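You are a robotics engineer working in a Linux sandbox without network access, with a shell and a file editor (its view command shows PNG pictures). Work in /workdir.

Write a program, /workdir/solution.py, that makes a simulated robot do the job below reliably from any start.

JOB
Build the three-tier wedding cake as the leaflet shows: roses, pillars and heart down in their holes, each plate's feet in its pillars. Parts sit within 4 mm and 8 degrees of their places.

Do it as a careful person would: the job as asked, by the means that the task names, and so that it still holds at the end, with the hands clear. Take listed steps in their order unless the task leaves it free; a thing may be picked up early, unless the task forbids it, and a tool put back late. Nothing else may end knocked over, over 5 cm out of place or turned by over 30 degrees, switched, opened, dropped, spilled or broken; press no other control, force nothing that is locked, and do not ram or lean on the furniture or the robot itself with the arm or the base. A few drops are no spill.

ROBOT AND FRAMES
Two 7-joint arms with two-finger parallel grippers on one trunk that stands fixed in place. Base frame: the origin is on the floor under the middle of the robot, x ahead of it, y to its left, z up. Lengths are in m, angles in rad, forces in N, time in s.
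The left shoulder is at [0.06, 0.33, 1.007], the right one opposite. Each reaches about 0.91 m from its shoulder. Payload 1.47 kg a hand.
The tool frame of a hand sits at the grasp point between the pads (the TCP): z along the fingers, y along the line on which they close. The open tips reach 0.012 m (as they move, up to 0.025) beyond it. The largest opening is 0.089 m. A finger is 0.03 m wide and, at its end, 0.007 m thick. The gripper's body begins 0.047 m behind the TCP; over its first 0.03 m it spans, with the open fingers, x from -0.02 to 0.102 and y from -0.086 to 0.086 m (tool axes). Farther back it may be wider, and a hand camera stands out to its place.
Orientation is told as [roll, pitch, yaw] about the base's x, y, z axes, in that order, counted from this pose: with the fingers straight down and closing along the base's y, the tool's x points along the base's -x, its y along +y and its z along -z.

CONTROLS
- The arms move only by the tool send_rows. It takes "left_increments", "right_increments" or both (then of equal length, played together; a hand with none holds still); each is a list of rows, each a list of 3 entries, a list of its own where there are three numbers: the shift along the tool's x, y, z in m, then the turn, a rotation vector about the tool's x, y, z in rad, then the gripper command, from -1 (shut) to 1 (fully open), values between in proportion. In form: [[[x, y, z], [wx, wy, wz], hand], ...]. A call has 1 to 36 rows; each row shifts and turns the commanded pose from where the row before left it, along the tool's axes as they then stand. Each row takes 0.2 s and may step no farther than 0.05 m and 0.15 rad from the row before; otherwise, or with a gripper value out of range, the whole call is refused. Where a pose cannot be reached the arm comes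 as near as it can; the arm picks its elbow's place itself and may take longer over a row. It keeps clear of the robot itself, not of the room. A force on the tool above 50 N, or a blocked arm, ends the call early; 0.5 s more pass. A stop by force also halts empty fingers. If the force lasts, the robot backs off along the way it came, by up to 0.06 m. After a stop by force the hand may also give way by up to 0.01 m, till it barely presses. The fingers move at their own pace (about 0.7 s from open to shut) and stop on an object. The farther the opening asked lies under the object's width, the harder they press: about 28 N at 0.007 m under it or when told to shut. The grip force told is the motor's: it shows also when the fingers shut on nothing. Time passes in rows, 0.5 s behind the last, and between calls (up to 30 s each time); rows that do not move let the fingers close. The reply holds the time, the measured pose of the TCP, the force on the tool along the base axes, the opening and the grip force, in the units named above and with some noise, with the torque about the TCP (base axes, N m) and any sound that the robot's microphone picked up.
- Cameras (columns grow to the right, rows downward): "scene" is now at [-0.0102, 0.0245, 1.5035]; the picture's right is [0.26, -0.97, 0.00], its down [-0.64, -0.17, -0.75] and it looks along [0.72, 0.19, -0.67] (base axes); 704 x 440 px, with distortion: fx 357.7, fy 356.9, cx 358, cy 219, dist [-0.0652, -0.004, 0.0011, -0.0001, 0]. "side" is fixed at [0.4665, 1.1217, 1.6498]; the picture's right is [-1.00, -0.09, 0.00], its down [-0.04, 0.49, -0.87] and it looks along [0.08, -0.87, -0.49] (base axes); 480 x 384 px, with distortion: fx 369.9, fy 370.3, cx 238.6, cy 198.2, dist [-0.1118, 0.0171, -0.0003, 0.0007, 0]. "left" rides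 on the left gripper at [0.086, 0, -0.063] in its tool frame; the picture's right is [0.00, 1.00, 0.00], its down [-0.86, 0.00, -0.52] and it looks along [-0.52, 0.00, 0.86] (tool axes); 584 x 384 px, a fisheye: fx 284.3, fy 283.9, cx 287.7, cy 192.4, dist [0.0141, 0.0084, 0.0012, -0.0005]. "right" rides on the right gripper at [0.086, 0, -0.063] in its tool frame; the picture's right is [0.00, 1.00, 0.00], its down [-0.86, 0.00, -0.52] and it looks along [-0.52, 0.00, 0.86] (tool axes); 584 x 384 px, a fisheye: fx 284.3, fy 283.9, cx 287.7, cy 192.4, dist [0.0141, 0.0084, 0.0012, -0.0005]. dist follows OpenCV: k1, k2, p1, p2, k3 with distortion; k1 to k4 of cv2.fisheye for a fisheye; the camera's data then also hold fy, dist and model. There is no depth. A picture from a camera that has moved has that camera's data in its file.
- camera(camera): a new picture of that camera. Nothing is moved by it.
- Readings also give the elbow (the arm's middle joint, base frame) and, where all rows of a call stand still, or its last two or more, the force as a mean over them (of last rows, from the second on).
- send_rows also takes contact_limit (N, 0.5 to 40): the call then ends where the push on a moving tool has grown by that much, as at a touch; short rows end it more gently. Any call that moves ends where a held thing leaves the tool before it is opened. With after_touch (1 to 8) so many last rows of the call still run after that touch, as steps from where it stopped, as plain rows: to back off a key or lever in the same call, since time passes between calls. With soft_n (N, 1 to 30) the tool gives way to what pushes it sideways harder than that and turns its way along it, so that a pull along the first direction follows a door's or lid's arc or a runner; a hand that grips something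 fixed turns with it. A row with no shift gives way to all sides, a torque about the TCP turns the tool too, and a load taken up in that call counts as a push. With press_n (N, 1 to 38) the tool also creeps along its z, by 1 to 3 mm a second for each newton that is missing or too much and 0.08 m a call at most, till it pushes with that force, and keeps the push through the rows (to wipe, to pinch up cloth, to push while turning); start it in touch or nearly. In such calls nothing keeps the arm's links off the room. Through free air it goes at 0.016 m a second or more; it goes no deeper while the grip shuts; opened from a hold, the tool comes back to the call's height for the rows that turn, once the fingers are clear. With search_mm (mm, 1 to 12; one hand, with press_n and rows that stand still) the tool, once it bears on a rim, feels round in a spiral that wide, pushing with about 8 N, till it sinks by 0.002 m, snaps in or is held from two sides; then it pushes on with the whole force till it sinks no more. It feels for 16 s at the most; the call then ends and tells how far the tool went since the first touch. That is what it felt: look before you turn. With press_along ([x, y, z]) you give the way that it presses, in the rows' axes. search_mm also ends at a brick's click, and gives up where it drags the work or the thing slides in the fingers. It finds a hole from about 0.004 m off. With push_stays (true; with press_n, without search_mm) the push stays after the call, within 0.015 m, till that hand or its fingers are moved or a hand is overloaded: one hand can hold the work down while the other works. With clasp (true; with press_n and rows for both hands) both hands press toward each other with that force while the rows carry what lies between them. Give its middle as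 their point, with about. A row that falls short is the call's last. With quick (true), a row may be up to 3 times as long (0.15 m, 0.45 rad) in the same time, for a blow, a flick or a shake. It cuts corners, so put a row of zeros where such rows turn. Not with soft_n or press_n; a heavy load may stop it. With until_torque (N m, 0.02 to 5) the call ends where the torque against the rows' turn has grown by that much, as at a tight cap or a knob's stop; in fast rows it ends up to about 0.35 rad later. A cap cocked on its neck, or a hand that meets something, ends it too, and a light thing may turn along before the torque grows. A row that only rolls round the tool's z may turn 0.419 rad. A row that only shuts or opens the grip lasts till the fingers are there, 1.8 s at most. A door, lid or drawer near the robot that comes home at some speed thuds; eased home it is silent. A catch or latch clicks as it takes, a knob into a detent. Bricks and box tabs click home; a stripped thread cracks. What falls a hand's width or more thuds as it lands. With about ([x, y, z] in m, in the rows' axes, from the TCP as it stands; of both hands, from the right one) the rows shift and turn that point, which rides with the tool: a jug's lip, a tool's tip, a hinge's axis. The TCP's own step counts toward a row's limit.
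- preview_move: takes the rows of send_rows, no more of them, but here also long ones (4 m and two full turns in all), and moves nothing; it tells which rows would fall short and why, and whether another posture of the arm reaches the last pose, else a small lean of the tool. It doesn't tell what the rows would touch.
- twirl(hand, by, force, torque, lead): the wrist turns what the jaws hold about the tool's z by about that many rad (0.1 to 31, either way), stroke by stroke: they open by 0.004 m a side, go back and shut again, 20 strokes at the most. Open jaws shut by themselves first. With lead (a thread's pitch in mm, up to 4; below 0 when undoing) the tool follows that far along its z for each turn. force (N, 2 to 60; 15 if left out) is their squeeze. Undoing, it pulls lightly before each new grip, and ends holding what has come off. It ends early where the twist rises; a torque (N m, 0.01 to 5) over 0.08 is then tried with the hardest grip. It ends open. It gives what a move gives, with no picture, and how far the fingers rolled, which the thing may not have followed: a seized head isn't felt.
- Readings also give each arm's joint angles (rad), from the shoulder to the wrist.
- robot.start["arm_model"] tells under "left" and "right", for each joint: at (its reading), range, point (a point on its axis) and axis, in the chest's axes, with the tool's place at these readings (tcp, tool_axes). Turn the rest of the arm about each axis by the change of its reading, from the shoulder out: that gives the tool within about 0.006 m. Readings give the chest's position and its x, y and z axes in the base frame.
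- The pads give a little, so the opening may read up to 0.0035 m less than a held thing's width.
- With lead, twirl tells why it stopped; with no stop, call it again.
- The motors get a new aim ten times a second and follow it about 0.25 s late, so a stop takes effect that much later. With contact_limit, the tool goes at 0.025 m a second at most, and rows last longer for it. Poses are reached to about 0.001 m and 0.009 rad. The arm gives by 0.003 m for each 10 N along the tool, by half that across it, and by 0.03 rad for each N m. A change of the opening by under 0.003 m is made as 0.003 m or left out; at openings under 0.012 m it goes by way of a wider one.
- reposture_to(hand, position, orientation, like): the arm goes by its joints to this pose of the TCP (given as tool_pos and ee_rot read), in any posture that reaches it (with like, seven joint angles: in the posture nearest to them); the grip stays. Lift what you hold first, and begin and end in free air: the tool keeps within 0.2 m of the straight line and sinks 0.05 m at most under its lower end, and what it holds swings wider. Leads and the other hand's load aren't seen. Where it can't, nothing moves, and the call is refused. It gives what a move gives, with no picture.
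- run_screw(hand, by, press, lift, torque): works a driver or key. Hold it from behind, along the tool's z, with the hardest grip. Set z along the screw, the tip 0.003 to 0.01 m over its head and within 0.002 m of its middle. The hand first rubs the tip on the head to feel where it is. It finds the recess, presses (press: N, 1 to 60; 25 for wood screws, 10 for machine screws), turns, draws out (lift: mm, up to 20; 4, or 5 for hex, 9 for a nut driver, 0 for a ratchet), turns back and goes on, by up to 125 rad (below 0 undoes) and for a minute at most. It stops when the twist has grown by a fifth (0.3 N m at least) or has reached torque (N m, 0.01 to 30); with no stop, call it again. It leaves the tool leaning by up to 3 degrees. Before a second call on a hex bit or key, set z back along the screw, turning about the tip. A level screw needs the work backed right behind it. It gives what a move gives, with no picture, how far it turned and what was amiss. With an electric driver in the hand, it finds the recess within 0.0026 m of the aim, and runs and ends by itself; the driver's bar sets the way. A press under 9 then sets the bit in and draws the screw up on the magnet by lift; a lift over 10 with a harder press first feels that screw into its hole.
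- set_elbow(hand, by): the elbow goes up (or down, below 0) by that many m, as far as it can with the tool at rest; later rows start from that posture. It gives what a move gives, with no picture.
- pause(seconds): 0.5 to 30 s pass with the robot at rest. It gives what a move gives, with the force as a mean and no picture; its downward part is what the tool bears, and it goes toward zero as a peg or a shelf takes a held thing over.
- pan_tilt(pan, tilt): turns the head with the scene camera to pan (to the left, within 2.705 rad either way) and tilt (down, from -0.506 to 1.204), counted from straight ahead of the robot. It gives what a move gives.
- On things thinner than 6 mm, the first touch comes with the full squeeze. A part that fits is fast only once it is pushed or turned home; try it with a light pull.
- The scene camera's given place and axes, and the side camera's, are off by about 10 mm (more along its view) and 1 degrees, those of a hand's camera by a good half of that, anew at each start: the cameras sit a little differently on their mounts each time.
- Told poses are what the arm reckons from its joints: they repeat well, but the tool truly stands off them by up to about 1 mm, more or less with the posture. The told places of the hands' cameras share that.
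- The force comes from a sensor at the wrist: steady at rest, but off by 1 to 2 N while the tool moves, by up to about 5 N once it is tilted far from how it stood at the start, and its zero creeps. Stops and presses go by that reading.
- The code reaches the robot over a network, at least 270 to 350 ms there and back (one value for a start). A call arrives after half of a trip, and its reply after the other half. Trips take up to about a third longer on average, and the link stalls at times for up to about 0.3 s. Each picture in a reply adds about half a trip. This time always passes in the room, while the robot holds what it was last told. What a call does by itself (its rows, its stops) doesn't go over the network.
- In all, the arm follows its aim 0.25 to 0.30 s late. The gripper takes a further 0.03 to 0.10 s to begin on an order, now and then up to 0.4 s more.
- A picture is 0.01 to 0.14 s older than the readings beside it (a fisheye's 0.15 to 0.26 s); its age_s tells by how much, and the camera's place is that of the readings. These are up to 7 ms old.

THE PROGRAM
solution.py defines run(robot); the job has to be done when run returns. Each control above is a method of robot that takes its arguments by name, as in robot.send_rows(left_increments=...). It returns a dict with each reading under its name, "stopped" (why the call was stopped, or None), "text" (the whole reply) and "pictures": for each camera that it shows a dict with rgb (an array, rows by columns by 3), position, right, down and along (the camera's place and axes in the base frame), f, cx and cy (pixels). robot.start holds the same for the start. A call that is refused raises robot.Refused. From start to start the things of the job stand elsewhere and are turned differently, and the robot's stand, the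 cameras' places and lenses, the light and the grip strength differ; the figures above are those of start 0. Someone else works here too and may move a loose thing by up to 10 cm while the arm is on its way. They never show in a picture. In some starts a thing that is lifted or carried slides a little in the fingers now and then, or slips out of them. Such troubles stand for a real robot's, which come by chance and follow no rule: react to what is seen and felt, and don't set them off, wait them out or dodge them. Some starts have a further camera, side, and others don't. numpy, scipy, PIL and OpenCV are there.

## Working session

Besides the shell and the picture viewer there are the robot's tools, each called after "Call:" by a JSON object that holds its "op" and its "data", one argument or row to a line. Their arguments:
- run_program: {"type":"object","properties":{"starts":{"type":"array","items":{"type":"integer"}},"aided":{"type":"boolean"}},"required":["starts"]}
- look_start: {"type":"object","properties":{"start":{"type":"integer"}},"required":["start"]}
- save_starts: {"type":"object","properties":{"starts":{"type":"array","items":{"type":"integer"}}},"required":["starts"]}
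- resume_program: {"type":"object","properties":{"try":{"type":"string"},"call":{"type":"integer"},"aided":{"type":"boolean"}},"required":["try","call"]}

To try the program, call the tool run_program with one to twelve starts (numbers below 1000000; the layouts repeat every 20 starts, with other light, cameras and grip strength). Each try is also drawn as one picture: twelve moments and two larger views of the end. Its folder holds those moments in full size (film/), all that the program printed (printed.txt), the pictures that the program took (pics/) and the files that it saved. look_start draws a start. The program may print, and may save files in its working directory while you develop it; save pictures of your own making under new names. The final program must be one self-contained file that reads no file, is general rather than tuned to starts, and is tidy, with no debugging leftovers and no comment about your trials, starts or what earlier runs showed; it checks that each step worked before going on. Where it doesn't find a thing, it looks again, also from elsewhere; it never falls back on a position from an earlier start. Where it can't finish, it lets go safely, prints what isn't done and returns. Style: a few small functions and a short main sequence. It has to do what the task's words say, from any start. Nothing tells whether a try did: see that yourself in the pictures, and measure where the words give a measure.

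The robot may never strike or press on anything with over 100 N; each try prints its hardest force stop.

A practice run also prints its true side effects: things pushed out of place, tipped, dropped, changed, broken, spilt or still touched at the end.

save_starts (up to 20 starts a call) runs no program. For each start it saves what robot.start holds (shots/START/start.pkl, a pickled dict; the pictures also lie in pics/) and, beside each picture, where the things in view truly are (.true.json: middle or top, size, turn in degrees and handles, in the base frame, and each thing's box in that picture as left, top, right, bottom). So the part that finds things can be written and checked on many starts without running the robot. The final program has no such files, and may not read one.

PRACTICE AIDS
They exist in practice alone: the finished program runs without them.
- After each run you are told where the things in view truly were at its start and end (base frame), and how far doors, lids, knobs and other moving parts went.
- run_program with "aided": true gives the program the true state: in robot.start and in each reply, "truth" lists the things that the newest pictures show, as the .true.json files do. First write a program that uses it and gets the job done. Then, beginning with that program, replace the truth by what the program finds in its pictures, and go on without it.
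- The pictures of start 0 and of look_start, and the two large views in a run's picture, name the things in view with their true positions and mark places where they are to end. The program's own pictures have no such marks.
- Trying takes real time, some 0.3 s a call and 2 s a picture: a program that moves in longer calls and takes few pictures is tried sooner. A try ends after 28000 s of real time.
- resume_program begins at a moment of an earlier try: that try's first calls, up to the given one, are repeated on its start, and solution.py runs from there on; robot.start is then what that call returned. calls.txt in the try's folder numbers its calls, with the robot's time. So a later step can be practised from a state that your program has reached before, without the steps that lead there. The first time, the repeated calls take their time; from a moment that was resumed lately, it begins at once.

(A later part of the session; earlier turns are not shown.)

```bash
cd /workdir && cat src/c_sight.py
```

```text
# ---------------------------------------------------------------- sight

class View:
    """A picture of a hand's fisheye camera."""

    def __init__(self, picture, hand):
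        self.picture, self.hand, self.tool = picture, hand, hand.pose
        self.logs = np.log(picture["rgb"].astype(np.float32) + 4)
        self.told = Rotation.from_matrix(np.c_[picture["right"], picture["down"], picture["along"]]).as_matrix()

    def camera(self, mount=None):
        mount = self.hand.mount if mount is None else mount
        return self.hand.offset + self.picture["position"] + self.told @ mount[:3], self.told @ turned(mount[3:])

    def pixels(self, points, mount=None):
        origin, axes = self.camera(mount)
        local, picture = (points - origin) @ axes, self.picture
        aside = np.hypot(local[..., 0], local[..., 1]) + 1e-9
        angle = np.arctan2(aside, local[..., 2])
        scale = angle * np.polyval(np.r_[picture["dist"][::-1], 1.0], angle ** 2) / aside
        return local[..., :2] * scale[..., None] * [picture["f"], picture["fy"]] + [picture["cx"], picture["cy"]]

    def colours(self, points):
        """Log colours at a grid of points, counted from the icing's; black outside the picture."""
        pixels = self.pixels(points).astype(np.float32)
        return cv2.remap(self.logs, pixels, None, cv2.INTER_LINEAR, borderValue=(1.4,) * 3) - self.hand.white


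def grid(centre, half, cell, axes=np.eye(3)):
    """Points of a rectangle in the plane of the first two axes."""
    u, v = (np.arange(-int(h / cell), int(h / cell) + 1) * cell for h in np.broadcast_to(half, 2))
    return centre + u[:, None, None] * axes[:, 0] + v[None, :, None] * axes[:, 1]


def brightness(colours):
    return np.exp(colours.mean(axis=-1)).astype(np.float32)


def likeness(colours, name):
    """From 0 to 1: how much each point has the named colour."""
    red, gold, light = colours[..., 0] - colours[..., 1], colours[..., 1] - colours[..., 2], colours[..., 1]
    limits = {"red": [(red - 0.7) / 0.2],
              "pink": [(red - 0.2) / 0.2, (0.8 - red) / 0.1, (0.05 - gold) / 0.1, (-0.85 - light) / 0.2],
              "petal": [(red - 0.2) / 0.25, (0.1 - gold) / 0.1],
              "gold": [(gold - 0.32) / 0.2],
              "white": [(light + 0.4) / 0.7, (0.1 - gold) / 0.06, (0.1 - red) / 0.06]}[name]
    return np.clip(np.min(limits, axis=0) + 0.5, 0, 1).astype(np.float32)


def ring_mean(image, inner, outer, cell):
    """At each point, the image's mean over a ring around it."""
    reach = int(outer / cell) + 1
    radius = np.hypot(*np.mgrid[-reach:reach + 1, -reach:reach + 1]) * cell
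    kernel = np.clip(np.minimum(outer - radius, radius - inner if inner else cell) / cell + 0.5, 0, 1)
    return cv2.filter2D(image, -1, kernel / kernel.sum())


def peak(score, points):
    """The highest score and its place."""
    index = np.unravel_index(score.argmax(), score.shape)
    return score[index], points[index]


def dark_spots(view, points):
    """Round dark spots on icing within a grid of points: their places, and which are wide."""
    cell = norm(points[1, 0] - points[0, 0])
    image = brightness(view.colours(points))
    kernel = np.ones((int(0.02 / cell) | 1,) * 2)
    ground = cv2.morphologyEx(cv2.GaussianBlur(image, (0, 0), 0.0005 / cell), cv2.MORPH_CLOSE, kernel)
    excess = 0.78 - image / ground
    count, labels, stats, _ = cv2.connectedComponentsWithStats((excess > 0).astype(np.uint8))
    places, wide = [], []
    for label in range(1, count):
        left, top, width, height, area = stats[label]
        window = np.s_[top:top + height, left:left + width]
        diameter = 2 * cell * np.sqrt(area / np.pi)
        if (0.004 < diameter < 0.02 and 0.6 < width / height < 1.6 and area > 0.62 * width * height
                and ground[window].min() > 0.45 * np.percentile(ground, 95)):
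            weight = np.minimum(excess[window], 0.15) * (labels[window] == label)
            places.append(np.tensordot(weight, points[window], 2) / weight.sum())
            wide.append(diameter > 0.0108)
    return np.reshape(places, (-1, 3)), np.array(wide, bool)


def table_grid(height, cell):
    """Points over all that the arms can reach in front of the robot."""
    return grid(np.array([0.76, 0.0, height]), (0.26, 0.62), cell)


def search_tier(view, kind, points, near_yaw=0.0, needed=6):
    """Finds a tier by so many holes of its pattern, seen anywhere near the height of these points."""
    places, wide = dark_spots(view, points)
    spots = places[:, 0] + 1j * places[:, 1]
    holes = Tier(kind, np.zeros(3), 0.0).holes()[0]
    model = holes[:, 0] + 1j * holes[:, 1]
    best = needed - 1, None, None
    for first, second in permutations(spots[wide], 2):
        factor = (second - first) / (model[-1] - model[-2])
        centre = first - factor * model[-2]
        if 0.87 < abs(factor) < 1.15:
            hits = (abs(centre + factor * model[:, None] - spots).min(axis=1) < 0.004).sum()
            best = max(best, (hits, centre, factor), key=lambda item: item[0])
    _, centre, factor = best
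    if centre is None:
        return None
    origin = view.camera()[0]
    seen = np.array([centre.real, centre.imag, points[0, 0, 2]])
    return Tier(kind, origin + (seen - origin) / abs(factor), nearest_turn(np.angle(factor), np.pi / 2, near_yaw))


def sight_holes(view, tier, within=0.006):
    """The tier's holes that show near where they are expected: (view, number, pixel) for each."""
    places, wide = dark_spots(view, grid(tier.at, tier.kind.cake + within, 0.0004, tier.axes))
    sightings = []
    for number, (hole, is_wide) in enumerate(zip(*tier.holes())):
        away = norm(places - hole, axis=1) + (wide != is_wide)
        if len(away) and away.min() < within:
            sightings.append((view, number, view.pixels(places[away.argmin()])))
    return sightings


def shifted(tier, change):
    """A copy of the tier, shifted and turned by six numbers."""
    copy = Tier(tier.kind, tier.at + change[:3], 0.0)
    copy.axes = turned(change[3:]) @ tier.axes
    return copy


def misfit(tier, sightings):
    holes = tier.holes()[0]
    return np.concatenate([view.pixels(holes[number]) - pixel for view, number, pixel in sightings])


def fit_tier(tier, sightings, freedom):
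    """The tier's pose that fits the sightings; `freedom` is how unsure each of the six numbers is."""
    def errors(change):
        return np.r_[misfit(shifted(tier, change * freedom), sightings) / 0.4, change]

    return shifted(tier, least_squares(errors, np.zeros(6), loss="soft_l1").x * freedom)


def search_fingertips(view, points):
    """The point of a grid across and along the shut fingers where their dark bar ends."""
    across, along = np.mgrid[-20:21, -48:49] * norm(points[1, 0] - points[0, 0])
    bar = (abs(across) < 0.0045) * (along < 0) * np.exp(along / 0.015)
    ahead = (abs(across) < 0.0045) & (along > 0) & (along < 0.002)
    beside = (abs(abs(across) - 0.008) < 0.0012) & (abs(along + 0.003) < 0.003)
    kernel = bar / bar.sum() - ahead / ahead.sum() / 2 - beside / beside.sum() / 2
    dark = (brightness(view.colours(points)) < 0.55).astype(np.float32)
    value, place = peak(cv2.filter2D(dark, -1, kernel, borderType=cv2.BORDER_CONSTANT), points)
    log("fingertips", value)  # DEV
    if value < 0.6:
        raise Trouble(f"the {view.hand.name} fingertips do not show")
    return place


def sight_fingertips(view):
    """The pixel of the middle of the shut fingers' front edge, seen against icing, and its place."""
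    place, axes = view.tool
    tip, cell, plane = place + axes @ [FINGER_HALF_WIDTH, 0, tip_length(0)], 0.0002, axes[:, [1, 2, 0]]
    points = grid(search_fingertips(view, grid(tip, (0.02, 0.035), 0.0005, plane)), (0.009, 0.004), cell, plane)
    image = brightness(view.colours(points))
    dark = np.clip((np.percentile(image, 85) - image) / np.ptp(np.percentile(image, [15, 85])) * 2 - 0.5, 0, 1)
    across = dark[:, :12].mean(axis=1)
    middle = np.average(np.arange(len(across)), weights=across)
    length = dark[np.add.outer([-22, 14], np.arange(9)).ravel() + int(middle)].mean(axis=0).sum()
    return view.pixels(points[0, 0] + cell * (middle * axes[:, 1] + (length - 0.5) * axes[:, 2])), tip


def fit_mount(findings, last):
    """The camera's mounting and the level tier's pose that the (view, tier) pairs and the fingertips agree on.

    What they disagree by is counted at the tool, where the arm's readings are a little off in each posture.
    """
    (pixel, tip), rough = sight_fingertips(last), findings[-1][1]

    def errors(x):
        rows = [x[:3] / 0.005, x[3:6] / radians(0.45), (last.pixels(tip, x[:6]) - pixel) / 0.3]
        for view, seen in findings:
            (told_at, told), (origin, axes) = view.camera(), view.camera(x[:6])
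            place = origin + axes @ told.T @ (seen.at - told_at)
            twist = turn_of(axes @ told.T @ seen.axes @ turned(-x[9] * UP))
            rows += [(place - x[6:9] + np.cross(twist, view.tool[0] - place)) / 0.0006, twist / radians(0.15)]
        return np.concatenate(rows)

    fit = least_squares(errors, np.r_[np.zeros(6), rough.at, rough.yaw], x_scale=0.001)
    log(last.hand.name, "mount", fit.x[:6] * 1e3, "n", len(findings), "rms", np.sqrt(np.mean(fit.fun ** 2)), "max", abs(fit.fun).max())  # DEV
    return fit.x[:6], Tier(rough.kind, fit.x[6:9], fit.x[9])


def mark_height(kind):
    """The height at which a peg is looked for."""
    return kind.height * (1.0 if kind.colour == "white" else 0.75)


def heart_score(view, points):
    """How well the heart, facing the robot, shows: gold within its outline and none around it."""
    across, score = np.arange(-24, 25) * norm(points[1, 0] - points[0, 0]), 0.0
    for rise, half_width in ((-0.020, 0.012), (0.0, 0.022), (0.034, 0.0)):
        inside, outside = abs(across) < half_width, abs(across) > 1.3 * half_width
        kernel = inside / max(1, inside.sum()) - 0.7 * outside / outside.sum()
        score = score + cv2.filter2D(likeness(view.colours(points + rise * UP), "gold"), -1, kernel[None]) / 2
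    return cv2.blur(score, (7, 1))


def peg_score(view, kind, points):
    """Up to 1: how well a standing peg of this kind shows at each point."""
    if kind is HEART:
        return heart_score(view, points)
    cell, radius = norm(points[1, 0] - points[0, 0]), kind.radius
    image = likeness(view.colours(points), kind.colour)
    if kind.colour == "white":
        dark = ring_mean(image, 0, 0.006, cell) + ring_mean(image, radius + 0.001, radius + 0.004, cell)
        return ring_mean(image, 0.0075, radius - 0.001, cell) - dark / 2
    return ring_mean(image, 0, 0.85 * radius, cell) - ring_mean(image, 1.25 * radius, 1.7 * radius, cell)


def search_pegs(views, kind, seat, count, taken):
    """Up to `count` standing pegs that two views agree on, away from the (place, radius) pairs taken."""
    points = table_grid(seat + mark_height(kind), 0.0015)
    score = np.sort([peg_score(view, kind, points) for view in views], axis=0)[-2]
    found = []
    for _ in range(count):
        for place, radius in taken + [(peg.at, 0.02) for peg in found]:
            score[norm(points[..., :2] - place[:2], axis=-1) < radius + 0.01] = 0
        value, place = peak(score, points)
        log("search", kind.name, value, place)  # DEV
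        if value > 0.35:
            found.append(Peg(kind, np.r_[place[:2], seat]))
    return found


def circle_score(view, points, radii):
    """Up to 1: how well edges run along circles of these radii around each point."""
    cell = norm(points[1, 0] - points[0, 0])
    image = cv2.GaussianBlur(view.colours(points).mean(axis=-1).astype(np.float32), (0, 0), 0.0005 / cell)
    slope = np.tensordot([1, 1j], np.gradient(image, cell), 1)
    edges = slope ** 2 / (abs(slope) ** 2 + 35.0 ** 2)
    reach = int(max(radii) / cell) + 4
    around = np.tensordot([1, 1j], np.mgrid[-reach:reach + 1, -reach:reach + 1], 1) * cell
    rings = [np.exp(-((abs(around) - radius) / 0.0004) ** 2) for radius in radii]
    kernel = np.mean([ring / ring.sum() for ring in rings], axis=0) * np.exp(2j * np.angle(around))
    return sum(cv2.filter2D(part(edges).copy(), -1, part(kernel).copy()) for part in (np.real, np.imag))


def socket_score(view, kind, points):
    """How well a pillar's top with its socket shows at each point."""
    return circle_score(view, points, (SOCKET_RADIUS - 0.001, SOCKET_RADIUS, kind.radius - 0.0003))


def centre_peg(view, kind, near):
    """The exact place and yaw of a peg seen from above, or None if it doesn't stand there."""
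    height, cell = mark_height(kind), 0.0002
    points = grid(near + height * UP, kind.radius + 0.016, cell)
    away = norm(points[..., :2] - near[:2], axis=-1)
    if kind.colour == "white":
        value, place = peak(socket_score(view, kind, points) * (away < 0.012), points)
        log("socket", value, (place - height * UP - near) * 1e3)  # DEV
        return (place - height * UP, 0.0) if value > 0.42 else None
    image = likeness(view.colours(points), "gold" if kind.colour == "gold" else "petal")
    outlines = cv2.findContours((cv2.blur(image, (5, 5)) > 0.5).astype(np.uint8),
                                cv2.RETR_EXTERNAL, cv2.CHAIN_APPROX_SIMPLE)[0]
    mask = np.zeros(image.shape, np.uint8)
    cv2.drawContours(mask, sorted(outlines, key=cv2.contourArea)[-1:], -1, 1, cv2.FILLED)
    spots = points[mask > 0] - height * UP
    share = len(spots) * cell ** 2 / (np.pi * kind.radius ** 2)
    log("blob", kind.name, share, (spots.mean(axis=0) - near) * 1e3 if len(spots) else "")  # DEV
    if kind is HEART:
        return centre_heart(spots) if 0.12 < share < 0.45 else None
    return (spots.mean(axis=0) - kind.radius * ROSE_BULGE, 0.0) if 0.55 < share < 1.25 else None


def centre_heart(spots):
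    """The heart's place and the way it faces, from the points of its two lobes."""
    lobes = spots[norm(spots - spots.mean(axis=0), axis=1) > 0.012]
    middle = lobes.mean(axis=0)
    wide = np.linalg.svd(lobes - middle, full_matrices=False)[2][0]
    middle += wide * np.percentile((lobes - middle) @ wide, [2, 98]).mean()
    return middle, nearest_turn(bearing(wide) + np.pi / 2, np.pi)


def lone_holes(view, height):
    """The narrow holes at this height that have nothing but icing around them."""
    places, wide = dark_spots(view, table_grid(height, 0.001))
    for place in places[~wide]:
        points = grid(place, 0.036, 0.001)
        around = abs(norm(points - place, axis=-1) - 0.023) < 0.013
        if (likeness(view.colours(points), "white")[around] > 0.3).mean() > 0.97:
            yield place


def search_top_tier(views, height, others):
    """Finds the top tier by its single hole, which two views have to agree on."""
    found = [place for view in views for place in lone_holes(view, height)
             if all(norm((place - other.at)[:2]) > other.kind.cake + 0.02 for other in others)]
    pair = min(combinations(found, 2), key=lambda pair: norm(pair[0] - pair[1]), default=None)
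    if pair is None or norm(pair[0] - pair[1]) > 0.005:
        return None
    return Tier(TOP, np.mean(pair, axis=0), others[0].yaw)


def outline_score(view, tier):
    """How well white ends at the outlines of a tier's top and plate."""
    kind, around = tier.kind, np.array([level(angle) for angle in radians(np.arange(0, 360, 10))])
    rings = np.array([around * (radius + margin) - depth * UP for margin in (-0.004, 0.004)
                      for radius, depth in ((kind.cake, 0.003), (kind.plate, kind.height - 0.002))])
    return likeness(view.colours(tier.at + rings @ tier.axes.T), "white").mean(axis=1) @ [1, 1, -1, -1]


def garland_yaw(view, tier):
    """A tier's yaw from the eight swags of its garland: the one nearest to the yaw known so far."""
    origin = tier.axes.T @ (view.camera()[0] - tier.at)
    angles = bearing(origin) + radians(np.arange(-45, 45, 0.5))
    depths = np.arange(0.005, 0.034, 0.0003)
    around = np.array([level(angle) for angle in angles]) * (tier.kind.cake + 0.001)
    colours = view.colours(tier.at + (around[:, None] - depths[:, None] * UP) @ tier.axes.T)
    gold = np.clip(colours[..., 1] - colours[..., 2] - 0.1, 0, None) ** 2 + 1e-9
    sag = gold @ depths / gold.sum(axis=1)
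    wave = np.mean((sag.mean() - sag) * np.exp(8j * angles))
    log("garland", abs(wave), np.degrees(np.angle(wave) / 8))  # DEV
    return tier.yaw + (np.angle(wave) / 8 if abs(wave) > 0.001 else 0.0)
```

```bash
cd /workdir && cat src/d_work.py
```

```text
# ---------------------------------------------------------------- survey

def overview(hand, attempt):
    """Three pictures of the hand's half of the table, from other places at each attempt."""
    views, shift = [], (0.0, 0.0, 0.0) if attempt == 0 else 0.035 * level(2.4 * attempt) + 0.02 * UP
    for x, y, heading in ((0.60, 0.42, 0), (0.58, 0.29, 0), (0.57, 0.15, -10)):
        place = np.array([x, y * hand.side, USUAL_WORK_HEIGHT + 0.15]) + shift
        hand.travel((place, aim(radians(heading) * hand.side, radians(57))))
        views.append(hand.look())
    return views


def first_found(findings, name):
    found = next(filter(None, findings), None)
    if found is None:
        raise Trouble(f"the {name} was not found")
    return found


def circle_tier(hand, tier):
    """Pictures of the bottom tier from several sides; the last shows the fingertips against its icing."""
    heading = hand.heading_to(tier.at)
    poses = [facing(tier.at, aim(heading, radians(tilt), radians(roll) * hand.side), distance, up, aside * hand.side)
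             for tilt, roll, distance, up, aside in ((55, 0, 0.27, 8, 28), (60, 35, 0.23, 8, 0), (60, -35, 0.23, 8, 0),
                                                     (75, 0, 0.26, 0, 0), (55, 0, 0.27, 8, -28))]
    poses.append(facing(tier.at - 0.035 * tier.axes[:, 0], aim(tier.yaw, radians(60)), 0.19, up=-8))
    hand.travel(poses[0])
    views = [hand.look()]
    for pose in poses[1:]:
        hand.move(pose)
        views.append(hand.look())
    hand.move(hand.raised(0.04))
    return views


def locate_freely(view, near):
    """The bottom tier's whole pose from one view alone, or None where too few of its holes show."""
    rough = search_tier(view, BOTTOM, grid(near.at, 0.14, 0.001), near.yaw)
    sightings = sight_holes(view, rough) if rough else []
    return fit_tier(rough, sightings, np.repeat([0.05, 0.1], 3)) if len(sightings) >= 6 else None


def track_bottom(bottom, seen, noise):
    """Takes over where the bottom tier is seen, if it has been moved by more than the noise."""
    if norm((seen.at - bottom.at)[:2]) > noise and abs(seen.at[2] - bottom.at[2]) < 0.01:
        bottom.settle(Tier(BOTTOM, np.r_[seen.at[:2], bottom.at[2]], seen.yaw))


def calibrate(hand, views):
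    """Learns the camera's mounting and the arm's offset from the bottom tier's holes and the fingertips."""
    scene, points = hand.scene, table_grid(USUAL_WORK_HEIGHT, 0.001)
    tier = first_found((search_tier(view, BOTTOM, points) for view in views[::-1]), BOTTOM.name)
    views = views + circle_tier(hand, tier)
    hand.white += np.median(views[-1].colours(grid(tier.at + 0.03 * tier.axes[:, 0], 0.03, 0.002)), axis=(0, 1))
    for _ in range(2):  # the fingertips are measured better once the mounting is roughly known
        findings = [(view, seen) for view in views if (seen := locate_freely(view, tier))]
        if len(findings) < 4:
            raise Trouble(f"the {hand.name} camera could not be calibrated")
        hand.mount, tier = fit_mount(findings, views[-1])
    bottom = scene.tiers.setdefault(BOTTOM, tier)
    log(hand.name, "bottom", tier.at, np.degrees(tier.yaw), "offset", (bottom.at - tier.at) * 1e3)  # DEV
    track_bottom(bottom, tier, 0.01)
    hand.offset, hand.calibrated = bottom.at - tier.at, True
    hand.goal, scene.mat = (hand.goal[0] + hand.offset, hand.goal[1]), bottom.at[2] - BOTTOM.height


def find_tiers(views, scene):
    """Finds the tiers that no hand has moved yet."""
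    bottom, riser_top = scene.tiers[BOTTOM], scene.mat + RISER_HEIGHT
    empty = min(6, len(bottom.holes()[0]) - len(bottom.pegs))
    if empty > 2:
        points = table_grid(bottom.at[2], 0.001)
        findings = (search_tier(view, BOTTOM, points, bottom.yaw, empty) for view in views[::-1])
        track_bottom(bottom, next(filter(None, findings), bottom), 0.005)
    if scene.is_untouched(MIDDLE):
        points = table_grid(riser_top + MIDDLE.height, 0.001)
        findings = (search_tier(view, MIDDLE, points, bottom.yaw) for view in views)
        scene.tiers[MIDDLE] = first_found(findings, MIDDLE.name)
        scene.tiers[MIDDLE].at[2] = riser_top + MIDDLE.height
    if scene.is_untouched(TOP):
        others = [bottom, scene.tiers[MIDDLE]]
        scene.tiers[TOP] = first_found([search_top_tier(views, riser_top + TOP.height, others)], TOP.name)
    scene.stands += [(*tier.at[:2], tier.kind.riser, riser_top) for tier in scene.tiers.values() if not tier.placed]
    log("tiers", *[t.at for t in scene.tiers.values()])  # DEV


def find_pegs(views, scene):
    """Finds the pegs that still stand in their holders."""
    seat, scene.pegs = scene.mat + HOLDER_HEIGHT, []
    for kind in PEG_KINDS:
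        taken = [(t.at, t.kind.cake) for t in scene.tiers.values()] + [(p.at, p.kind.radius) for p in scene.pegs]
        scene.pegs += search_pegs(views, kind, seat, scene.left_over(kind), taken)
    scene.stands += [(*peg.at[:2], 0.038, seat) for peg in scene.pegs]


def survey(hands, scene, attempt):
    """Looks over the table with both hands and finds all that is not yet built in."""
    views = []
    for hand in hands:
        hand.set_gap(0.0)
        if attempt == 0:
            hand.unfold()
    for hand in hands:
        views += overview(hand, attempt)
        if not hand.calibrated:
            calibrate(hand, views[-3:])
        hand.rest()
    find_tiers(views, scene)
    find_pegs(views, scene)


# ---------------------------------------------------------------- pegs

PEG_AHEAD = 0.011  # a peg is held this far ahead of the TCP, at the fingers' lowest corner


def peg_pose(kind, seat, axes):
    return seat + kind.grip * UP - PEG_AHEAD * level(bearing(axes[:, 2])), axes


def peg_gap(kind):
    return 2 * kind.radius + 0.011


def nearer_first(hands, place):
    return sorted(hands, key=lambda hand: norm(place - hand.arm.shoulder))


def grip_options(hand, peg, seat, tilt, headings):
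    """Cost and heading of each way to hold a peg at a seat that leaves room for the open fingers."""
    for heading in headings:
        room = hand.gaps(peg_pose(peg.kind, seat, aim(heading, tilt)), peg_gap(peg.kind), peg).min()
        if room > 0.001:
            yield 100 * max(0.0, 0.008 - room) + (heading - hand.heading_to(seat)) ** 2, heading


def plan_grip(hands, peg, hole, yaw):
    """Chooses the hand and the tool's axes for taking a peg and for putting it in, unturned if there is room."""
    def cost(pick, put):  # a pillar is gripped square to the kit, lest it roll between the pads
        return 10 * abs(put - pick) + 40 * (pick - yaw) ** 2 * (peg.kind in (LONG, SHORT))

    picks, puts = ([peg.yaw], [yaw]) if peg.kind is HEART else [yaw + radians(np.arange(-60, 61, 3))] * 2
    for hand, tilt in product(nearer_first(hands, peg.at), radians((57, 52, 62, 47))):
        pairs = product(grip_options(hand, peg, peg.at, tilt, picks), grip_options(hand, peg, hole, tilt, puts))
        for _, pick, put in sorted((a + b + cost(pick, put), pick, put) for (a, pick), (b, put) in pairs)[:12]:
            poses = peg_pose(peg.kind, peg.at, aim(pick, tilt)), peg_pose(peg.kind, hole, aim(put, tilt))
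            if all(hand.arm.posture(*pose) is not None for pose in poses):
                log("plan", hand.name, np.degrees([tilt, pick, put]), [round(float(hand.gaps(p, peg_gap(peg.kind), peg).min()) * 1e3, 1) for p in poses])  # DEV
                return hand, aim(pick, tilt), aim(put, tilt)
    raise Trouble(f"no hand can bring the {peg.kind.name} to its hole")


def above(hand, kind, seat, axes):
    """The pose with the fingers clear of a peg and the camera straight over it, or short of it at the end of reach."""
    camera = axes @ (CAMERA_AT + [-0.86 * hand.mount[1] - 0.52 * hand.mount[2], hand.mount[0], 0])
    place = seat + (kind.height + 0.038) * UP - camera * [1, 1, 0]
    if hand.arm.posture(place, axes) is None:
        place[:2] = peg_pose(kind, seat, axes)[0][:2]
    return place, axes


def hover_over(hand, kind, seat, axes):
    hand.travel(above(hand, kind, seat, axes))
    hand.set_gap(peg_gap(kind))


def look_for_peg(hand, kind, near, axes):
    """The place and yaw of a peg seen from above, at a second look from higher up if need be."""
    place, _ = above(hand, kind, near, axes)
    for rise in (0.0, 0.025):
        if norm(place + rise * UP - hand.goal[0]) > 0.002:
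            hand.move((np.r_[hand.goal[0][:2], place[2] + rise], axes), (place + rise * UP, axes), step=0.012)
        found = centre_peg(hand.look(), kind, near)
        if found:
            return found
    raise Trouble(f"the {kind.name} does not stand where it should")


def holds(hand, kind):
    return abs(hand.gap - 2 * kind.radius) < 0.006


def take_peg(hand, peg, axes):
    """Looks at the peg from above, grips it and draws it out. Returns its seat in the tool frame."""
    kind = peg.kind
    hover_over(hand, kind, peg.at, axes)
    peg.at, peg.yaw = look_for_peg(hand, kind, peg.at, axes)
    axes = axes if kind is not HEART else turned((peg.yaw - bearing(axes[:, 2])) * UP) @ axes
    place, _ = peg_pose(kind, peg.at, axes)
    hand.move((np.r_[place[:2], hand.goal[0][2] - 0.005], axes), (place, axes), step=0.012)
    hand.set_gap(0.0)
    if not holds(hand, kind):
        raise Trouble(f"the {kind.name} was not gripped")
    hand.look()  # DEV
    seat = hand.axes.T @ (peg.at - hand.place) * [1, 0, 1]
    hand.load = peg
    hand.load_points = seat + box_points((-0.008, 0.008), (-0.008, 0.008), (-kind.pin, 0.0)) @ axes
    hand.move(hand.raised(kind.pin + 0.012), step=0.01)
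    return seat


def sight_hole(hand, tier, number, seat, axes):
    """Brings the held peg before a hole of the tier and returns where that hole is seen."""
    seated = tier.holes()[0][number] - axes @ seat
    start = seated - 0.075 * level(bearing(axes[:, 2]))
    rise = next(rise for rise in np.arange(hand.load.kind.pin + 0.012, 0.5, 0.005) if all(
        hand.gaps((place + rise * UP, axes), hand.gap).min() > 0.01 for place in np.linspace(start, seated, 6)))
    hand.travel((start + rise * UP, axes))
    view = hand.look()
    findings = ([s for s in sight_holes(view, tier, within) if s[1] not in tier.pegs] for within in (0.006, 0.014))
    sightings = first_found(findings, f"hole in the {tier.kind.name}")
    seen = fit_tier(tier, sightings, np.array([0.005, 0.005, 0.0005, 1e-4, 1e-4, 0.01]))
    log("refresh", len(sightings), (seen.at - tier.at) * 1e3, np.degrees(seen.yaw), misfit(seen, sightings).round(1))  # DEV
    return seen.holes()[0][number]


def probe_offsets():
    """Places to try around a hole, nearest first."""
    rings = ((0.0, 1), (0.003, 6), (0.0057, 12), (0.0084, 18))
    return [radius * level(2 * np.pi * (i / count - 0.25)) for radius, count in rings for i in range(count)]


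def push_peg(hand, kind, seated):
    """Lowers the held peg, yielding to the hole's chamfer. Returns how far it stays short of its seat."""
    (place, axes), free, short = seated, hand.force, kind.pin
    for limit in (2.5, 4.0, 5.0, 5.0, 5.0):
        hand.follow(between(hand.goal, (place - 0.001 * UP, axes), 0.0015, 1), contact_limit=limit)
        gain, short = short - (hand.place[2] - place[2]), hand.place[2] - place[2]
        log("probe", kind.name, (place - seated[0]) * 1e3, "short", short * 1e3, hand.force - free)  # DEV
        if short < 0.005 or gain < (0.002 if limit < 3 else 0.0005):
            break
        push = (hand.force - free) * [1, 1, 0]
        give = 0.0006 * push / max(1.0, norm(push) / 1.5)
        place = place + give
        hand.follow([(hand.goal[0] + give, axes)])
    return short


def insert_peg(hand, kind, seated):
    """Brings the held peg down into its hole, feeling around where it meets the rim, and lets go."""
    place, axes = seated
    for offset in probe_offsets():
        over = place + offset + (kind.pin + 0.005) * UP
        height = max(over[2], hand.goal[0][2] - 0.001)
        hand.move((np.r_[hand.goal[0][:2], height], axes), (np.r_[over[:2], height], axes), (over, axes), step=0.02)
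        log("try", offset * 1e3)  # DEV
        short = push_peg(hand, kind, (place + offset, axes))
        if not holds(hand, kind):
            raise Trouble(f"the {kind.name} slipped out of the fingers")
        if short < kind.pin / 2:
            hand.release(peg_gap(kind))
            return
    raise Trouble(f"the {kind.name} did not go into its hole")


def confirm_peg(hand, kind, hole, axes):
    """Looks whether a peg that was let go stands in its hole."""
    hand.scene.unconfirmed = hand, kind, hole, axes
    if norm(look_for_peg(hand, kind, hole, axes)[0] - hole) > 0.006:
        raise Trouble(f"the {kind.name} does not stand in its hole")
    hand.scene.unconfirmed = None


def place_peg(hands, peg, tier, number):
    """Moves a peg into the tier's hole of this number, or else back into its holder."""
    kind = peg.kind
    log("=== peg", kind.name, peg.at, "->", tier.holes()[0][number])  # DEV
    hand, pick, put = plan_grip(hands, peg, tier.holes()[0][number], tier.yaw)
    hands[hand is hands[0]].rest()
    seat = take_peg(hand, peg, pick)
    try:
        hole = sight_hole(hand, tier, number, seat, put)
        insert_peg(hand, kind, (hole - put @ seat, put))
    except Trouble:
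        if holds(hand, kind):
            hand.travel((peg.at - pick @ seat + (kind.pin + 0.012) * UP, pick))
            insert_peg(hand, kind, (peg.at - pick @ seat, pick))
        raise
    hand.scene.pegs.remove(peg)
    tier.pegs[number] = kind
    confirm_peg(hand, kind, hole, put)


def fill_holes(hands, tier, kinds):
    """Puts pegs into the holes given as {number: kind}, the holes farthest from the hand first."""
    def spare(kind):
        pegs = [peg for peg in hands[0].scene.pegs if peg.kind is kind]
        return first_found(sorted(pegs, key=lambda peg: norm(peg.at - tier.at)), kind.name)

    def distance(number):
        return norm(tier.holes()[0][number] - nearer_first(hands, spare(kinds[number]).at)[0].arm.shoulder)

    for number in sorted(kinds.keys() - tier.pegs.keys(), key=distance, reverse=True):
        place_peg(hands, spare(kinds[number]), tier, number)
    checkpoint(hands, kinds[max(kinds)].name)  # DEV
```

```bash
cd /workdir && cat src/e_tier.py src/z_dev.py
```

```text
# ---------------------------------------------------------------- tiers

SLOWLY = dict(step=0.004, turn=0.04)
LIFT = 0.05  # how far a tier is lifted before it is carried
ARRIVAL = 0.045  # how far over its seat a tier is brought
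HOVER = 0.012  # how far over its seat a tier is lined up


class Rim:
    """The place on a standing tier's plate where a hand takes it, and the hand's poses there.

    The riser is so low that the hand has to come in steeply, with the fingers passing beside the cake.
    """

    BITE = 0.027  # how far the lower finger's inner edge reaches past the rim

    def __init__(self, hand, tier, heading=radians(32), steep=radians(34), bite=BITE):
        self.kind, self.side, self.heading = tier.kind, hand.side, -hand.side * heading
        self.steep, self.bite, self.gap = steep, bite, max(0.016, 0.0085 + self.BITE * np.tan(steep))
        plate, cake = tier.kind.plate, tier.kind.cake + 0.0024
        reach = self.BITE * np.cos(steep) + self.gap * np.sin(steep)
        slant = np.arccos((plate ** 2 + reach ** 2 - cake ** 2) / (2 * plate * reach))
        self.inward = level(self.heading - self.side * slant)
        self.span = plate + tier.kind.riser - 0.003
        beside = level(self.heading - self.side * np.pi / 2)
        self.edge = tier.at - tier.kind.height * UP + (self.span - plate) * self.inward + 0.002 * beside
        self.lean = self.slide = self.push = self.swing = 0.0  # of the plate, and of the fingers on the plate

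    def pose(self, tip=0.0, rise=0.0, gap=PLATE_THICKNESS, pitch=0.0):
        """The lower finger under the rim, with the plate tipped over the riser's far edge."""
        tipped = turned(np.cross(UP, self.inward) * tip)
        rim = self.edge - (self.span - self.slide - self.push) * tipped @ self.inward + rise * UP
        axes = tipped @ aim(self.heading - self.side * self.swing, np.pi / 2 - pitch, -self.side * np.pi / 2)
        return rim - axes @ [-FINGER_HALF_WIDTH, -self.side * gap / 2, tip_length(gap) - self.bite], axes

    def around(self):
        """The open fingers over and under the rim, as the plate rests now."""
        return self.pose(self.lean, -0.0025 if self.lean else -0.0015, self.gap, self.steep)


def watch(hand, target):
    """Takes up a pose that shows a tier's top at this place."""
    hand.travel(facing(target, aim(hand.heading_to(target), radians(52)), 0.21, up=13))
    hand.set_gap(0.0)


def measure_tier(view, tier, loose=False):
    """A tier's pose from a view of it. Only a loose one may lean or stand at another height."""
    rough = search_tier(view, tier.kind, grid(tier.at, 0.11, 0.001), tier.yaw) if tier.kind.pillars else None
    if rough:
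        tier = shifted(tier, np.r_[(rough.at - tier.at) * [1, 1, loose], 0, 0, rough.yaw - tier.yaw])
    rise, lean = (0.005, 0.05) if loose and rough else (0.0002, 1e-4)
    for within in (0.007 if rough else 0.02, 0.004):
        sightings = sight_holes(view, tier, within)
        if not sightings:
            raise Trouble(f"the {tier.kind.name} is not where it should be")
        tier = fit_tier(tier, sightings, np.array([0.01, 0.01, rise, lean, lean, 0.05]))
    if not tier.kind.pillars:
        tier.axes = turned((garland_yaw(view, tier) - tier.yaw) * UP) @ tier.axes
    log("measured", tier.kind.name, tier.at, np.degrees(turn_of(tier.axes)), len(sightings), abs(misfit(tier, sightings)).max())  # DEV
    return tier


def measure_sockets(view, below, pillar):
    """The middle of the four pillars' tops."""
    shifts = grid(pillar.height * UP, 0.026, 0.0003)
    score = np.mean([socket_score(view, pillar, hole + shifts) for hole in below.pillar_holes()], axis=0)
    value, shift = peak(score * (norm(shifts[..., :2], axis=-1) < 0.01), shifts)
    log("sockets", value, shift * 1e3)  # DEV
    if value < 0.35:
        raise Trouble(f"the {pillar.name}s are not where they should be")
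    return below.at + shift


def slid_off(tier, downhill, lean):
    """A copy of a tier that has slid this way till it rests on its riser's edge and the mat."""
    kind, turn = tier.kind, np.cross(UP, downhill) * lean
    edge = kind.riser * downhill - kind.height * UP
    top = (RISER_HEIGHT / np.sin(lean) - kind.plate) * downhill + kind.height * UP
    return shifted(tier, np.r_[edge + turned(turn) @ top, turn])


def measure_lean(view, tier):
    """The pose of a tier that leans on its riser, or None if it stands on it."""
    poses = [slid_off(tier, level(radians(angle)), radians(lean))
             for angle, lean in product(range(0, 360, 3), np.arange(11, 26, 0.5))]
    best = max([tier] + poses, key=lambda pose: outline_score(view, pose))
    log("lean", outline_score(view, best), outline_score(view, tier), best.at, np.degrees([np.arccos(best.axes[2, 2]), bearing(best.axes[:, 2])]))  # DEV
    if best is tier:
        return None
    sightings = sight_holes(view, best, 0.012)
    if not sightings:
        raise Trouble(f"the {tier.kind.name} is not at its riser any more")
    return fit_tier(best, sightings, np.array([0.005, 0.005, 0.002, 0.03, 0.03, 0.2]))


def choose_rim(hand, tier):
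    """Looks at a waiting tier. Returns where to take it, and the hand's pose for that."""
    view = hand.look()
    leaning = tier.handled and measure_lean(view, tier)
    if not leaning:
        tier.settle(measure_tier(view, tier))
        rim = Rim(hand, tier)
        return rim, rim.around()
    options, tilt = [], leaning.axes @ turned(-leaning.yaw * UP)
    for heading, steep, bite in product(radians((32, 38, 44, 50)), radians((4, 10, 16, 22, 28)), (0.016, 0.012)):
        rim = Rim(hand, tier, heading, steep, bite)
        place, axes = rim.around()
        entry = leaning.at + tilt @ (place - tier.at - 0.002 * rim.inward), tilt @ axes
        gaps = hand.gaps(entry, rim.gap, tier)
        if gaps[0] > 0.002 and gaps.min() > -0.004 and hand.arm.posture(*entry) is not None:
            options.append((min(gaps.min(), 0.002) + bite / 2 - 0.01 * (heading + steep), rim, entry))
    if not options:
        raise Trouble(f"the {tier.kind.name} lies too low for the fingers")
    log("leaning", leaning.at, np.degrees([np.arccos(leaning.axes[2, 2]), bearing(leaning.axes[:, 2]), leaning.yaw]), [(np.degrees([o[1].heading, o[1].steep]).round().tolist(), o[1].bite, round(float(hand.gaps(o[2], o[1].gap, tier).min()) * 1e3, 1)) for o in sorted(options, key=lambda o: -o[0])[:3]])  # DEV
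    return max(options, key=lambda option: option[0])[1:]


def reach_rim(hand, rim, entry):
    """Brings the fingers over and under the rim."""
    place, axes = entry
    outside = place + 0.027 * axes[:, 0]
    hand.set_gap(rim.gap)
    hand.travel((outside + 0.1 * UP, axes))
    hand.move((outside, axes), step=0.015)
    hand.move(entry, step=0.003)
    hand.look()  # DEV


def tip_tier(hand, rim):
    """Tips the pinched tier up on its riser's far edge."""
    hand.move(rim.pose(np.arcsin(0.026 / rim.span)), **SLOWLY)
    if hand.gap < 0.002:
        raise Trouble(f"the {rim.kind.name}'s rim was not gripped")


def lean_tier(hand, rim):
    """Slides the tipped tier over its riser's edge till it leans on the mat."""
    rim.lean, rim.steep, rim.gap = np.arcsin(0.024 / rim.kind.plate), radians(3), 0.012
    slide = rim.span - 2 * rim.kind.plate + RISER_HEIGHT / np.sin(rim.lean)
    rim.slide = slide / 2
    hand.move(rim.pose(rim.lean - radians(1.5)), **SLOWLY)
    rim.slide = slide


def let_rest(hand, rim):
    """Lets go of the leaning tier, with the strain taken off its plate first."""
    hand.move(rim.pose(rim.lean, 0.002), **SLOWLY)
    hand.release(rim.gap)


def deepen_bite(hand, rim):
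    """Takes the leaning tier's rim again over its whole width, till a trial lift leaves it firm."""
    for push in 0.095 * rim.kind.plate + np.array([0.0, 0.003, 0.006]):
        let_rest(hand, rim)
        hand.look()  # DEV
        poses, grips = [], [(rim.push, rim.swing, rim.bite), (push, radians(12), rim.BITE)]
        for rim.push, rim.swing, rim.bite in np.linspace(*grips, 4):
            poses.append(rim.around())
        hand.move(*poses, step=0.002, turn=0.025)
        hand.look()  # DEV
        hand.opening = 0.0
        hand.move(rim.pose(rim.lean))
        if not -0.00035 < hand.gap - PLATE_THICKNESS < 0.0007:
            raise Trouble(f"the {rim.kind.name}'s rim does not lie flat between the fingers")
        hand.move(rim.pose(rim.lean / 2, 0.02), **SLOWLY)
        log("NOTE bite", push, hand.gap) if push > 0.096 * rim.kind.plate or hand.gap > 0.0042 else None  # DEV
        if hand.gap < 0.0044:
            return


def check_hold(hand, kind):
    """A plate that sags spreads the fingers, and one that is lost lets them shut."""
    if not 0.002 < hand.gap < 0.0052:
        hand.look()  # DEV
        raise Trouble(f"the {kind.name} is not held firmly")


def lift_tier(hand, tier, rim):
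    """Pinches the rim and lifts the tier level. Returns where it is likely to be then."""
    kind, tier.handled = tier.kind, True
    hand.set_gap(0.0)
    tip_tier(hand, rim)
    if kind is MIDDLE or rim.bite < rim.BITE:  # the first pinch is too small for the weight
        lean_tier(hand, rim)
        deepen_bite(hand, rim)
    hand.move(rim.pose(rise=LIFT), **SLOWLY)
    check_hold(hand, kind)
    plate = tier.at + (rim.slide + rim.push + 0.008) * rim.inward + (LIFT - kind.height) * UP
    outline = box_points((-kind.plate, kind.plate), (-kind.plate, kind.plate), (-FOOT_LENGTH, 0.0))
    outline = plate + outline[norm(outline[:, :2], axis=1) < kind.plate + 0.005]
    hand.load, hand.load_points = tier, (outline - hand.place) @ hand.axes
    return Tier(kind, plate + kind.height * UP, tier.yaw + hand.side * radians(6))


def put_back(hand, rim):
    """Rests the tier on its riser again, if the fingers still have it, and draws them out."""
    hand.set_gap(0.0)
    if hand.gap > 0.002:
        if hand.load:
            hand.carry(hand.raised(ARRIVAL - HOVER))
            hand.carry(rim.pose(rise=LIFT))
        if not rim.lean:
            tip_tier(hand, rim)
            lean_tier(hand, rim)
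        let_rest(hand, rim)
        hand.move(rim.around(), **SLOWLY)
    hand.release(rim.gap)
    hand.move((hand.goal[0] + 0.027 * hand.goal[1][:, 0], hand.goal[1]), step=0.006)
    hand.move(hand.raised(0.1), step=0.015)


def bringing(hand, tier, goal, rise):
    """The hand's pose that brings the tier it holds to so far over a goal."""
    turn = goal.axes @ tier.axes.T
    return goal.at + rise * UP - turn @ (tier.at - hand.goal[0]), turn @ hand.goal[1]


def hover_tier(hand, helper, goal, over_hand):
    """Steers the held tier to just over a goal by the other hand's camera.

    A single hole doesn't tell its height; that is taken to be `over_hand` above the hand's.
    """
    for _ in range(2):
        expected = Tier(goal.kind, np.r_[goal.at[:2], hand.place[2] + over_hand], goal.yaw)
        seen = measure_tier(helper.look(), expected, loose=True)
        log("  held", (hand.axes.T @ (seen.at - hand.place) * 1e3).round(1))  # DEV
        hand.move(bringing(hand, seen, goal, HOVER), step=0.004, turn=0.02)


def seat_tier(hand, helper, lifted, goal):
    """Lowers the held tier's feet into the sockets and lets go. Returns the tier as it is seen then."""
    arrival = bringing(hand, lifted, goal, ARRIVAL)
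    for pose in (hand.raised(arrival[0][2] - hand.goal[0][2]), arrival):
        hand.carry(pose)
        check_hold(hand, goal.kind)
    hand.look()  # DEV
    over_hand = goal.kind.height - PLATE_THICKNESS / 2
    for offset in probe_offsets()[:1] + probe_offsets()[:13]:
        hover_tier(hand, helper, shifted(goal, np.r_[offset, 0, 0, 0]), over_hand)
        hovering = hand.goal
        hand.follow(between(hovering, hand.raised(-HOVER - 0.003), 0.001, 1), contact_limit=4)
        short = hand.place[2] - hovering[0][2] + HOVER
        log("tier down", short * 1e3)  # DEV
        if short < FOOT_LENGTH / 2:
            hand.set_gap(0.014)
            seen = measure_tier(helper.look(), goal, loose=True)
            log("tier error", (seen.at - goal.at) * 1e3)  # DEV
            if norm(seen.at - goal.at) < 0.0035 and norm(turn_of(seen.axes @ goal.axes.T)[:2]) < radians(1.5):
                return seen
            hand.set_gap(0.0)
        elif short > FOOT_LENGTH - 0.001:  # the feet stand on the pillars' rims, which tells their height
            over_hand -= min(short - FOOT_LENGTH - 0.0005, 0.003)
        hand.move(hovering, **SLOWLY)
    raise Trouble(f"the {goal.kind.name}'s feet did not go into the pillars")


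def place_tier(hands, tier, below, pillar):
    """Stands a tier on the pillars of the one below, or else back on its riser."""
    if tier.placed:
        return
    log("=== tier", tier.kind.name)  # DEV
    hand, helper = nearer_first(hands, tier.at)
    watch(hand, tier.at)
    watch(helper, below.at + (pillar.height + tier.kind.height - 0.005) * UP)
    goal = Tier(tier.kind, measure_sockets(helper.look(), below, pillar) + tier.kind.height * UP, below.yaw)
    rim, entry = choose_rim(hand, tier)
    reach_rim(hand, rim, entry)
    try:
        seen = seat_tier(hand, helper, lift_tier(hand, tier, rim), goal)
    except Trouble:
        put_back(hand, rim)
        raise
    tier.settle(seen)
    tier.at[2], tier.placed = goal.at[2], True
    hand.release(0.014)
    outward = level(bearing(hand.place - tier.at))
    hand.move((hand.goal[0] + 0.05 * outward, hand.goal[1]), step=0.008)
    if norm(measure_tier(helper.look(), tier, loose=True).at - tier.at) > 0.004:
        raise Trouble(f"the {tier.kind.name} shifted as the hand left it")
    checkpoint(hands, tier.kind.name)  # DEV


# ---------------------------------------------------------------- the job

ATTEMPTS = 6


def build(hands, scene):
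    """The leaflet's steps in their order. Steps that are done already are passed over."""
    bottom, middle, top = (scene.tiers[kind] for kind in (BOTTOM, MIDDLE, TOP))
    if scene.unconfirmed:
        hover_over(*scene.unconfirmed)
        confirm_peg(*scene.unconfirmed)
    fill_holes(hands, bottom, {0: RED, 1: PINK, 2: PINK, 3: PINK, 4: PINK})
    fill_holes(hands, bottom, dict.fromkeys(range(5, 9), LONG))
    place_tier(hands, middle, bottom, LONG)
    fill_holes(hands, middle, dict.fromkeys(range(4), YELLOW))
    fill_holes(hands, middle, dict.fromkeys(range(4, 8), SHORT))
    place_tier(hands, top, middle, SHORT)
    fill_holes(hands, top, {0: HEART})


def withdraw(robot, hands):
    """Opens the fingers a little and takes both hands away."""
    for hand in hands:
        with suppress(Trouble, robot.Refused):
            hand.release(max(hand.opening, hand.gap + 0.01))
            hand.rest(back_out=0.04)


def report(scene):
    undone = [f"{scene.left_over(kind)} x {kind.name}" for kind in PEG_KINDS if scene.left_over(kind)]
    undone += [kind.name for kind in (MIDDLE, TOP) if not scene.is_placed(kind)]
    undone += [f"the {scene.unconfirmed[1].name} that was let go last"] if scene.unconfirmed else []
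    print("Not in place: " + ", ".join(undone) if undone else "The cake is built.")


def run(robot):
    if RESUME: return run_resumed(robot)  # DEV
    scene = Scene()
    hands = [Hand(robot, name, scene) for name in ("left", "right")]
    for attempt in range(ATTEMPTS):
        try:
            survey(hands, scene, attempt)
            build(hands, scene)
            break
        except (Trouble, robot.Refused) as trouble:
            print("Trouble:", trouble)
            log("TROUBLE", trouble)  # DEV
            for hand in hands: hand.look()  # DEV
            robot.camera(camera="scene")  # DEV
        finally:
            withdraw(robot, hands)
    report(scene)


import pickle  # DEV
np.set_printoptions(precision=4, suppress=True, linewidth=220)  # DEV
KEPT = [0]  # DEV
def log(*a):  # DEV
    with open("log.txt", "a") as f: print(*[round(float(x), 4) if isinstance(x, (float, np.floating)) else x for x in a], file=f)  # DEV
def keep(hand, view):  # DEV
    KEPT[0] += 1; log("   picture", KEPT[0], hand.name)  # DEV
    pickle.dump(dict(picture=view.picture, name=hand.name, pose=hand.pose, gap=hand.gap, mount=hand.mount, offset=hand.offset, white=hand.white), open("v%03d.pkl" % KEPT[0], "wb"))  # DEV
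RESUME = None  # DEV
def checkpoint(hands, name):  # DEV
    sc = hands[0].scene  # DEV
    d = dict(mat=sc.mat, stands=sc.stands, tiers=[(t.kind.name, t.at, t.axes, t.placed, {n: k.name for n, k in t.pegs.items()}) for t in sc.tiers.values()], pegs=[(p.kind.name, p.at, p.yaw) for p in sc.pegs],  # DEV
             hands=[(h.mount, h.offset, h.white, h.opening, h.arm.__dict__) for h in hands])  # DEV
    pickle.dump(d, open("state_%s.pkl" % name.replace(" ", "_"), "wb")); log("CHECKPOINT", name, max(h.reply["clock"] for h in hands))  # DEV
def resumed(robot):  # DEV
    import base64; d = pickle.loads(base64.b64decode(RESUME)); sc = Scene(); sc.mat, sc.stands = d["mat"], d["stands"]  # DEV
    K = {k.name: k for k in (RED, PINK, YELLOW, LONG, SHORT, HEART, BOTTOM, MIDDLE, TOP)}  # DEV
    for n, at, axes, placed, pegs in d["tiers"]: t = sc.tiers[K[n]] = Tier(K[n], at, 0); t.axes, t.placed, t.pegs = axes, placed, {i: K[k] for i, k in pegs.items()}; t.handled = placed and n != BOTTOM.name  # DEV
    for n, at, yaw in d["pegs"]: p = Peg(K[n], at); p.yaw = yaw; sc.pegs.append(p)  # DEV
    sc.stands = [s for s in sc.stands if s[2] != 0.035] + [(*t.at[:2], t.kind.riser, sc.mat + RISER_HEIGHT) for t in sc.tiers.values() if not t.placed]  # DEV
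    hands, reply = [], robot.pause(seconds=0.5)  # DEV
    for name, (mount, offset, white, opening, arm) in zip(("left", "right"), d["hands"]):  # DEV
        h = Hand.__new__(Hand); h.robot, h.name, h.scene, h.mount, h.offset, h.white, h.opening = robot, name, sc, mount, offset, white, opening  # DEV
        h.calibrated = True; h.arm = Arm.__new__(Arm); h.arm.__dict__ = arm; h.side = h.arm.side; h.load, h.load_points = None, np.zeros((0, 3)); h.read(reply); h.goal = h.pose; hands.append(h)  # DEV
    return hands  # DEV
def run_resumed(robot):  # DEV
    hands = resumed(robot); scene = hands[0].scene  # DEV
    for attempt in range(ATTEMPTS):  # DEV
        try:  # DEV
            if attempt: survey(hands, scene, attempt)  # DEV
            build(hands, scene); break  # DEV
        except (Trouble, robot.Refused) as trouble:  # DEV
            print("Trouble:", trouble); log("TROUBLE", trouble)  # DEV
            for hand in hands: hand.look()  # DEV
            robot.camera(camera="scene")  # DEV
        finally:  # DEV
            withdraw(robot, hands)  # DEV
    report(scene)  # DEV
```

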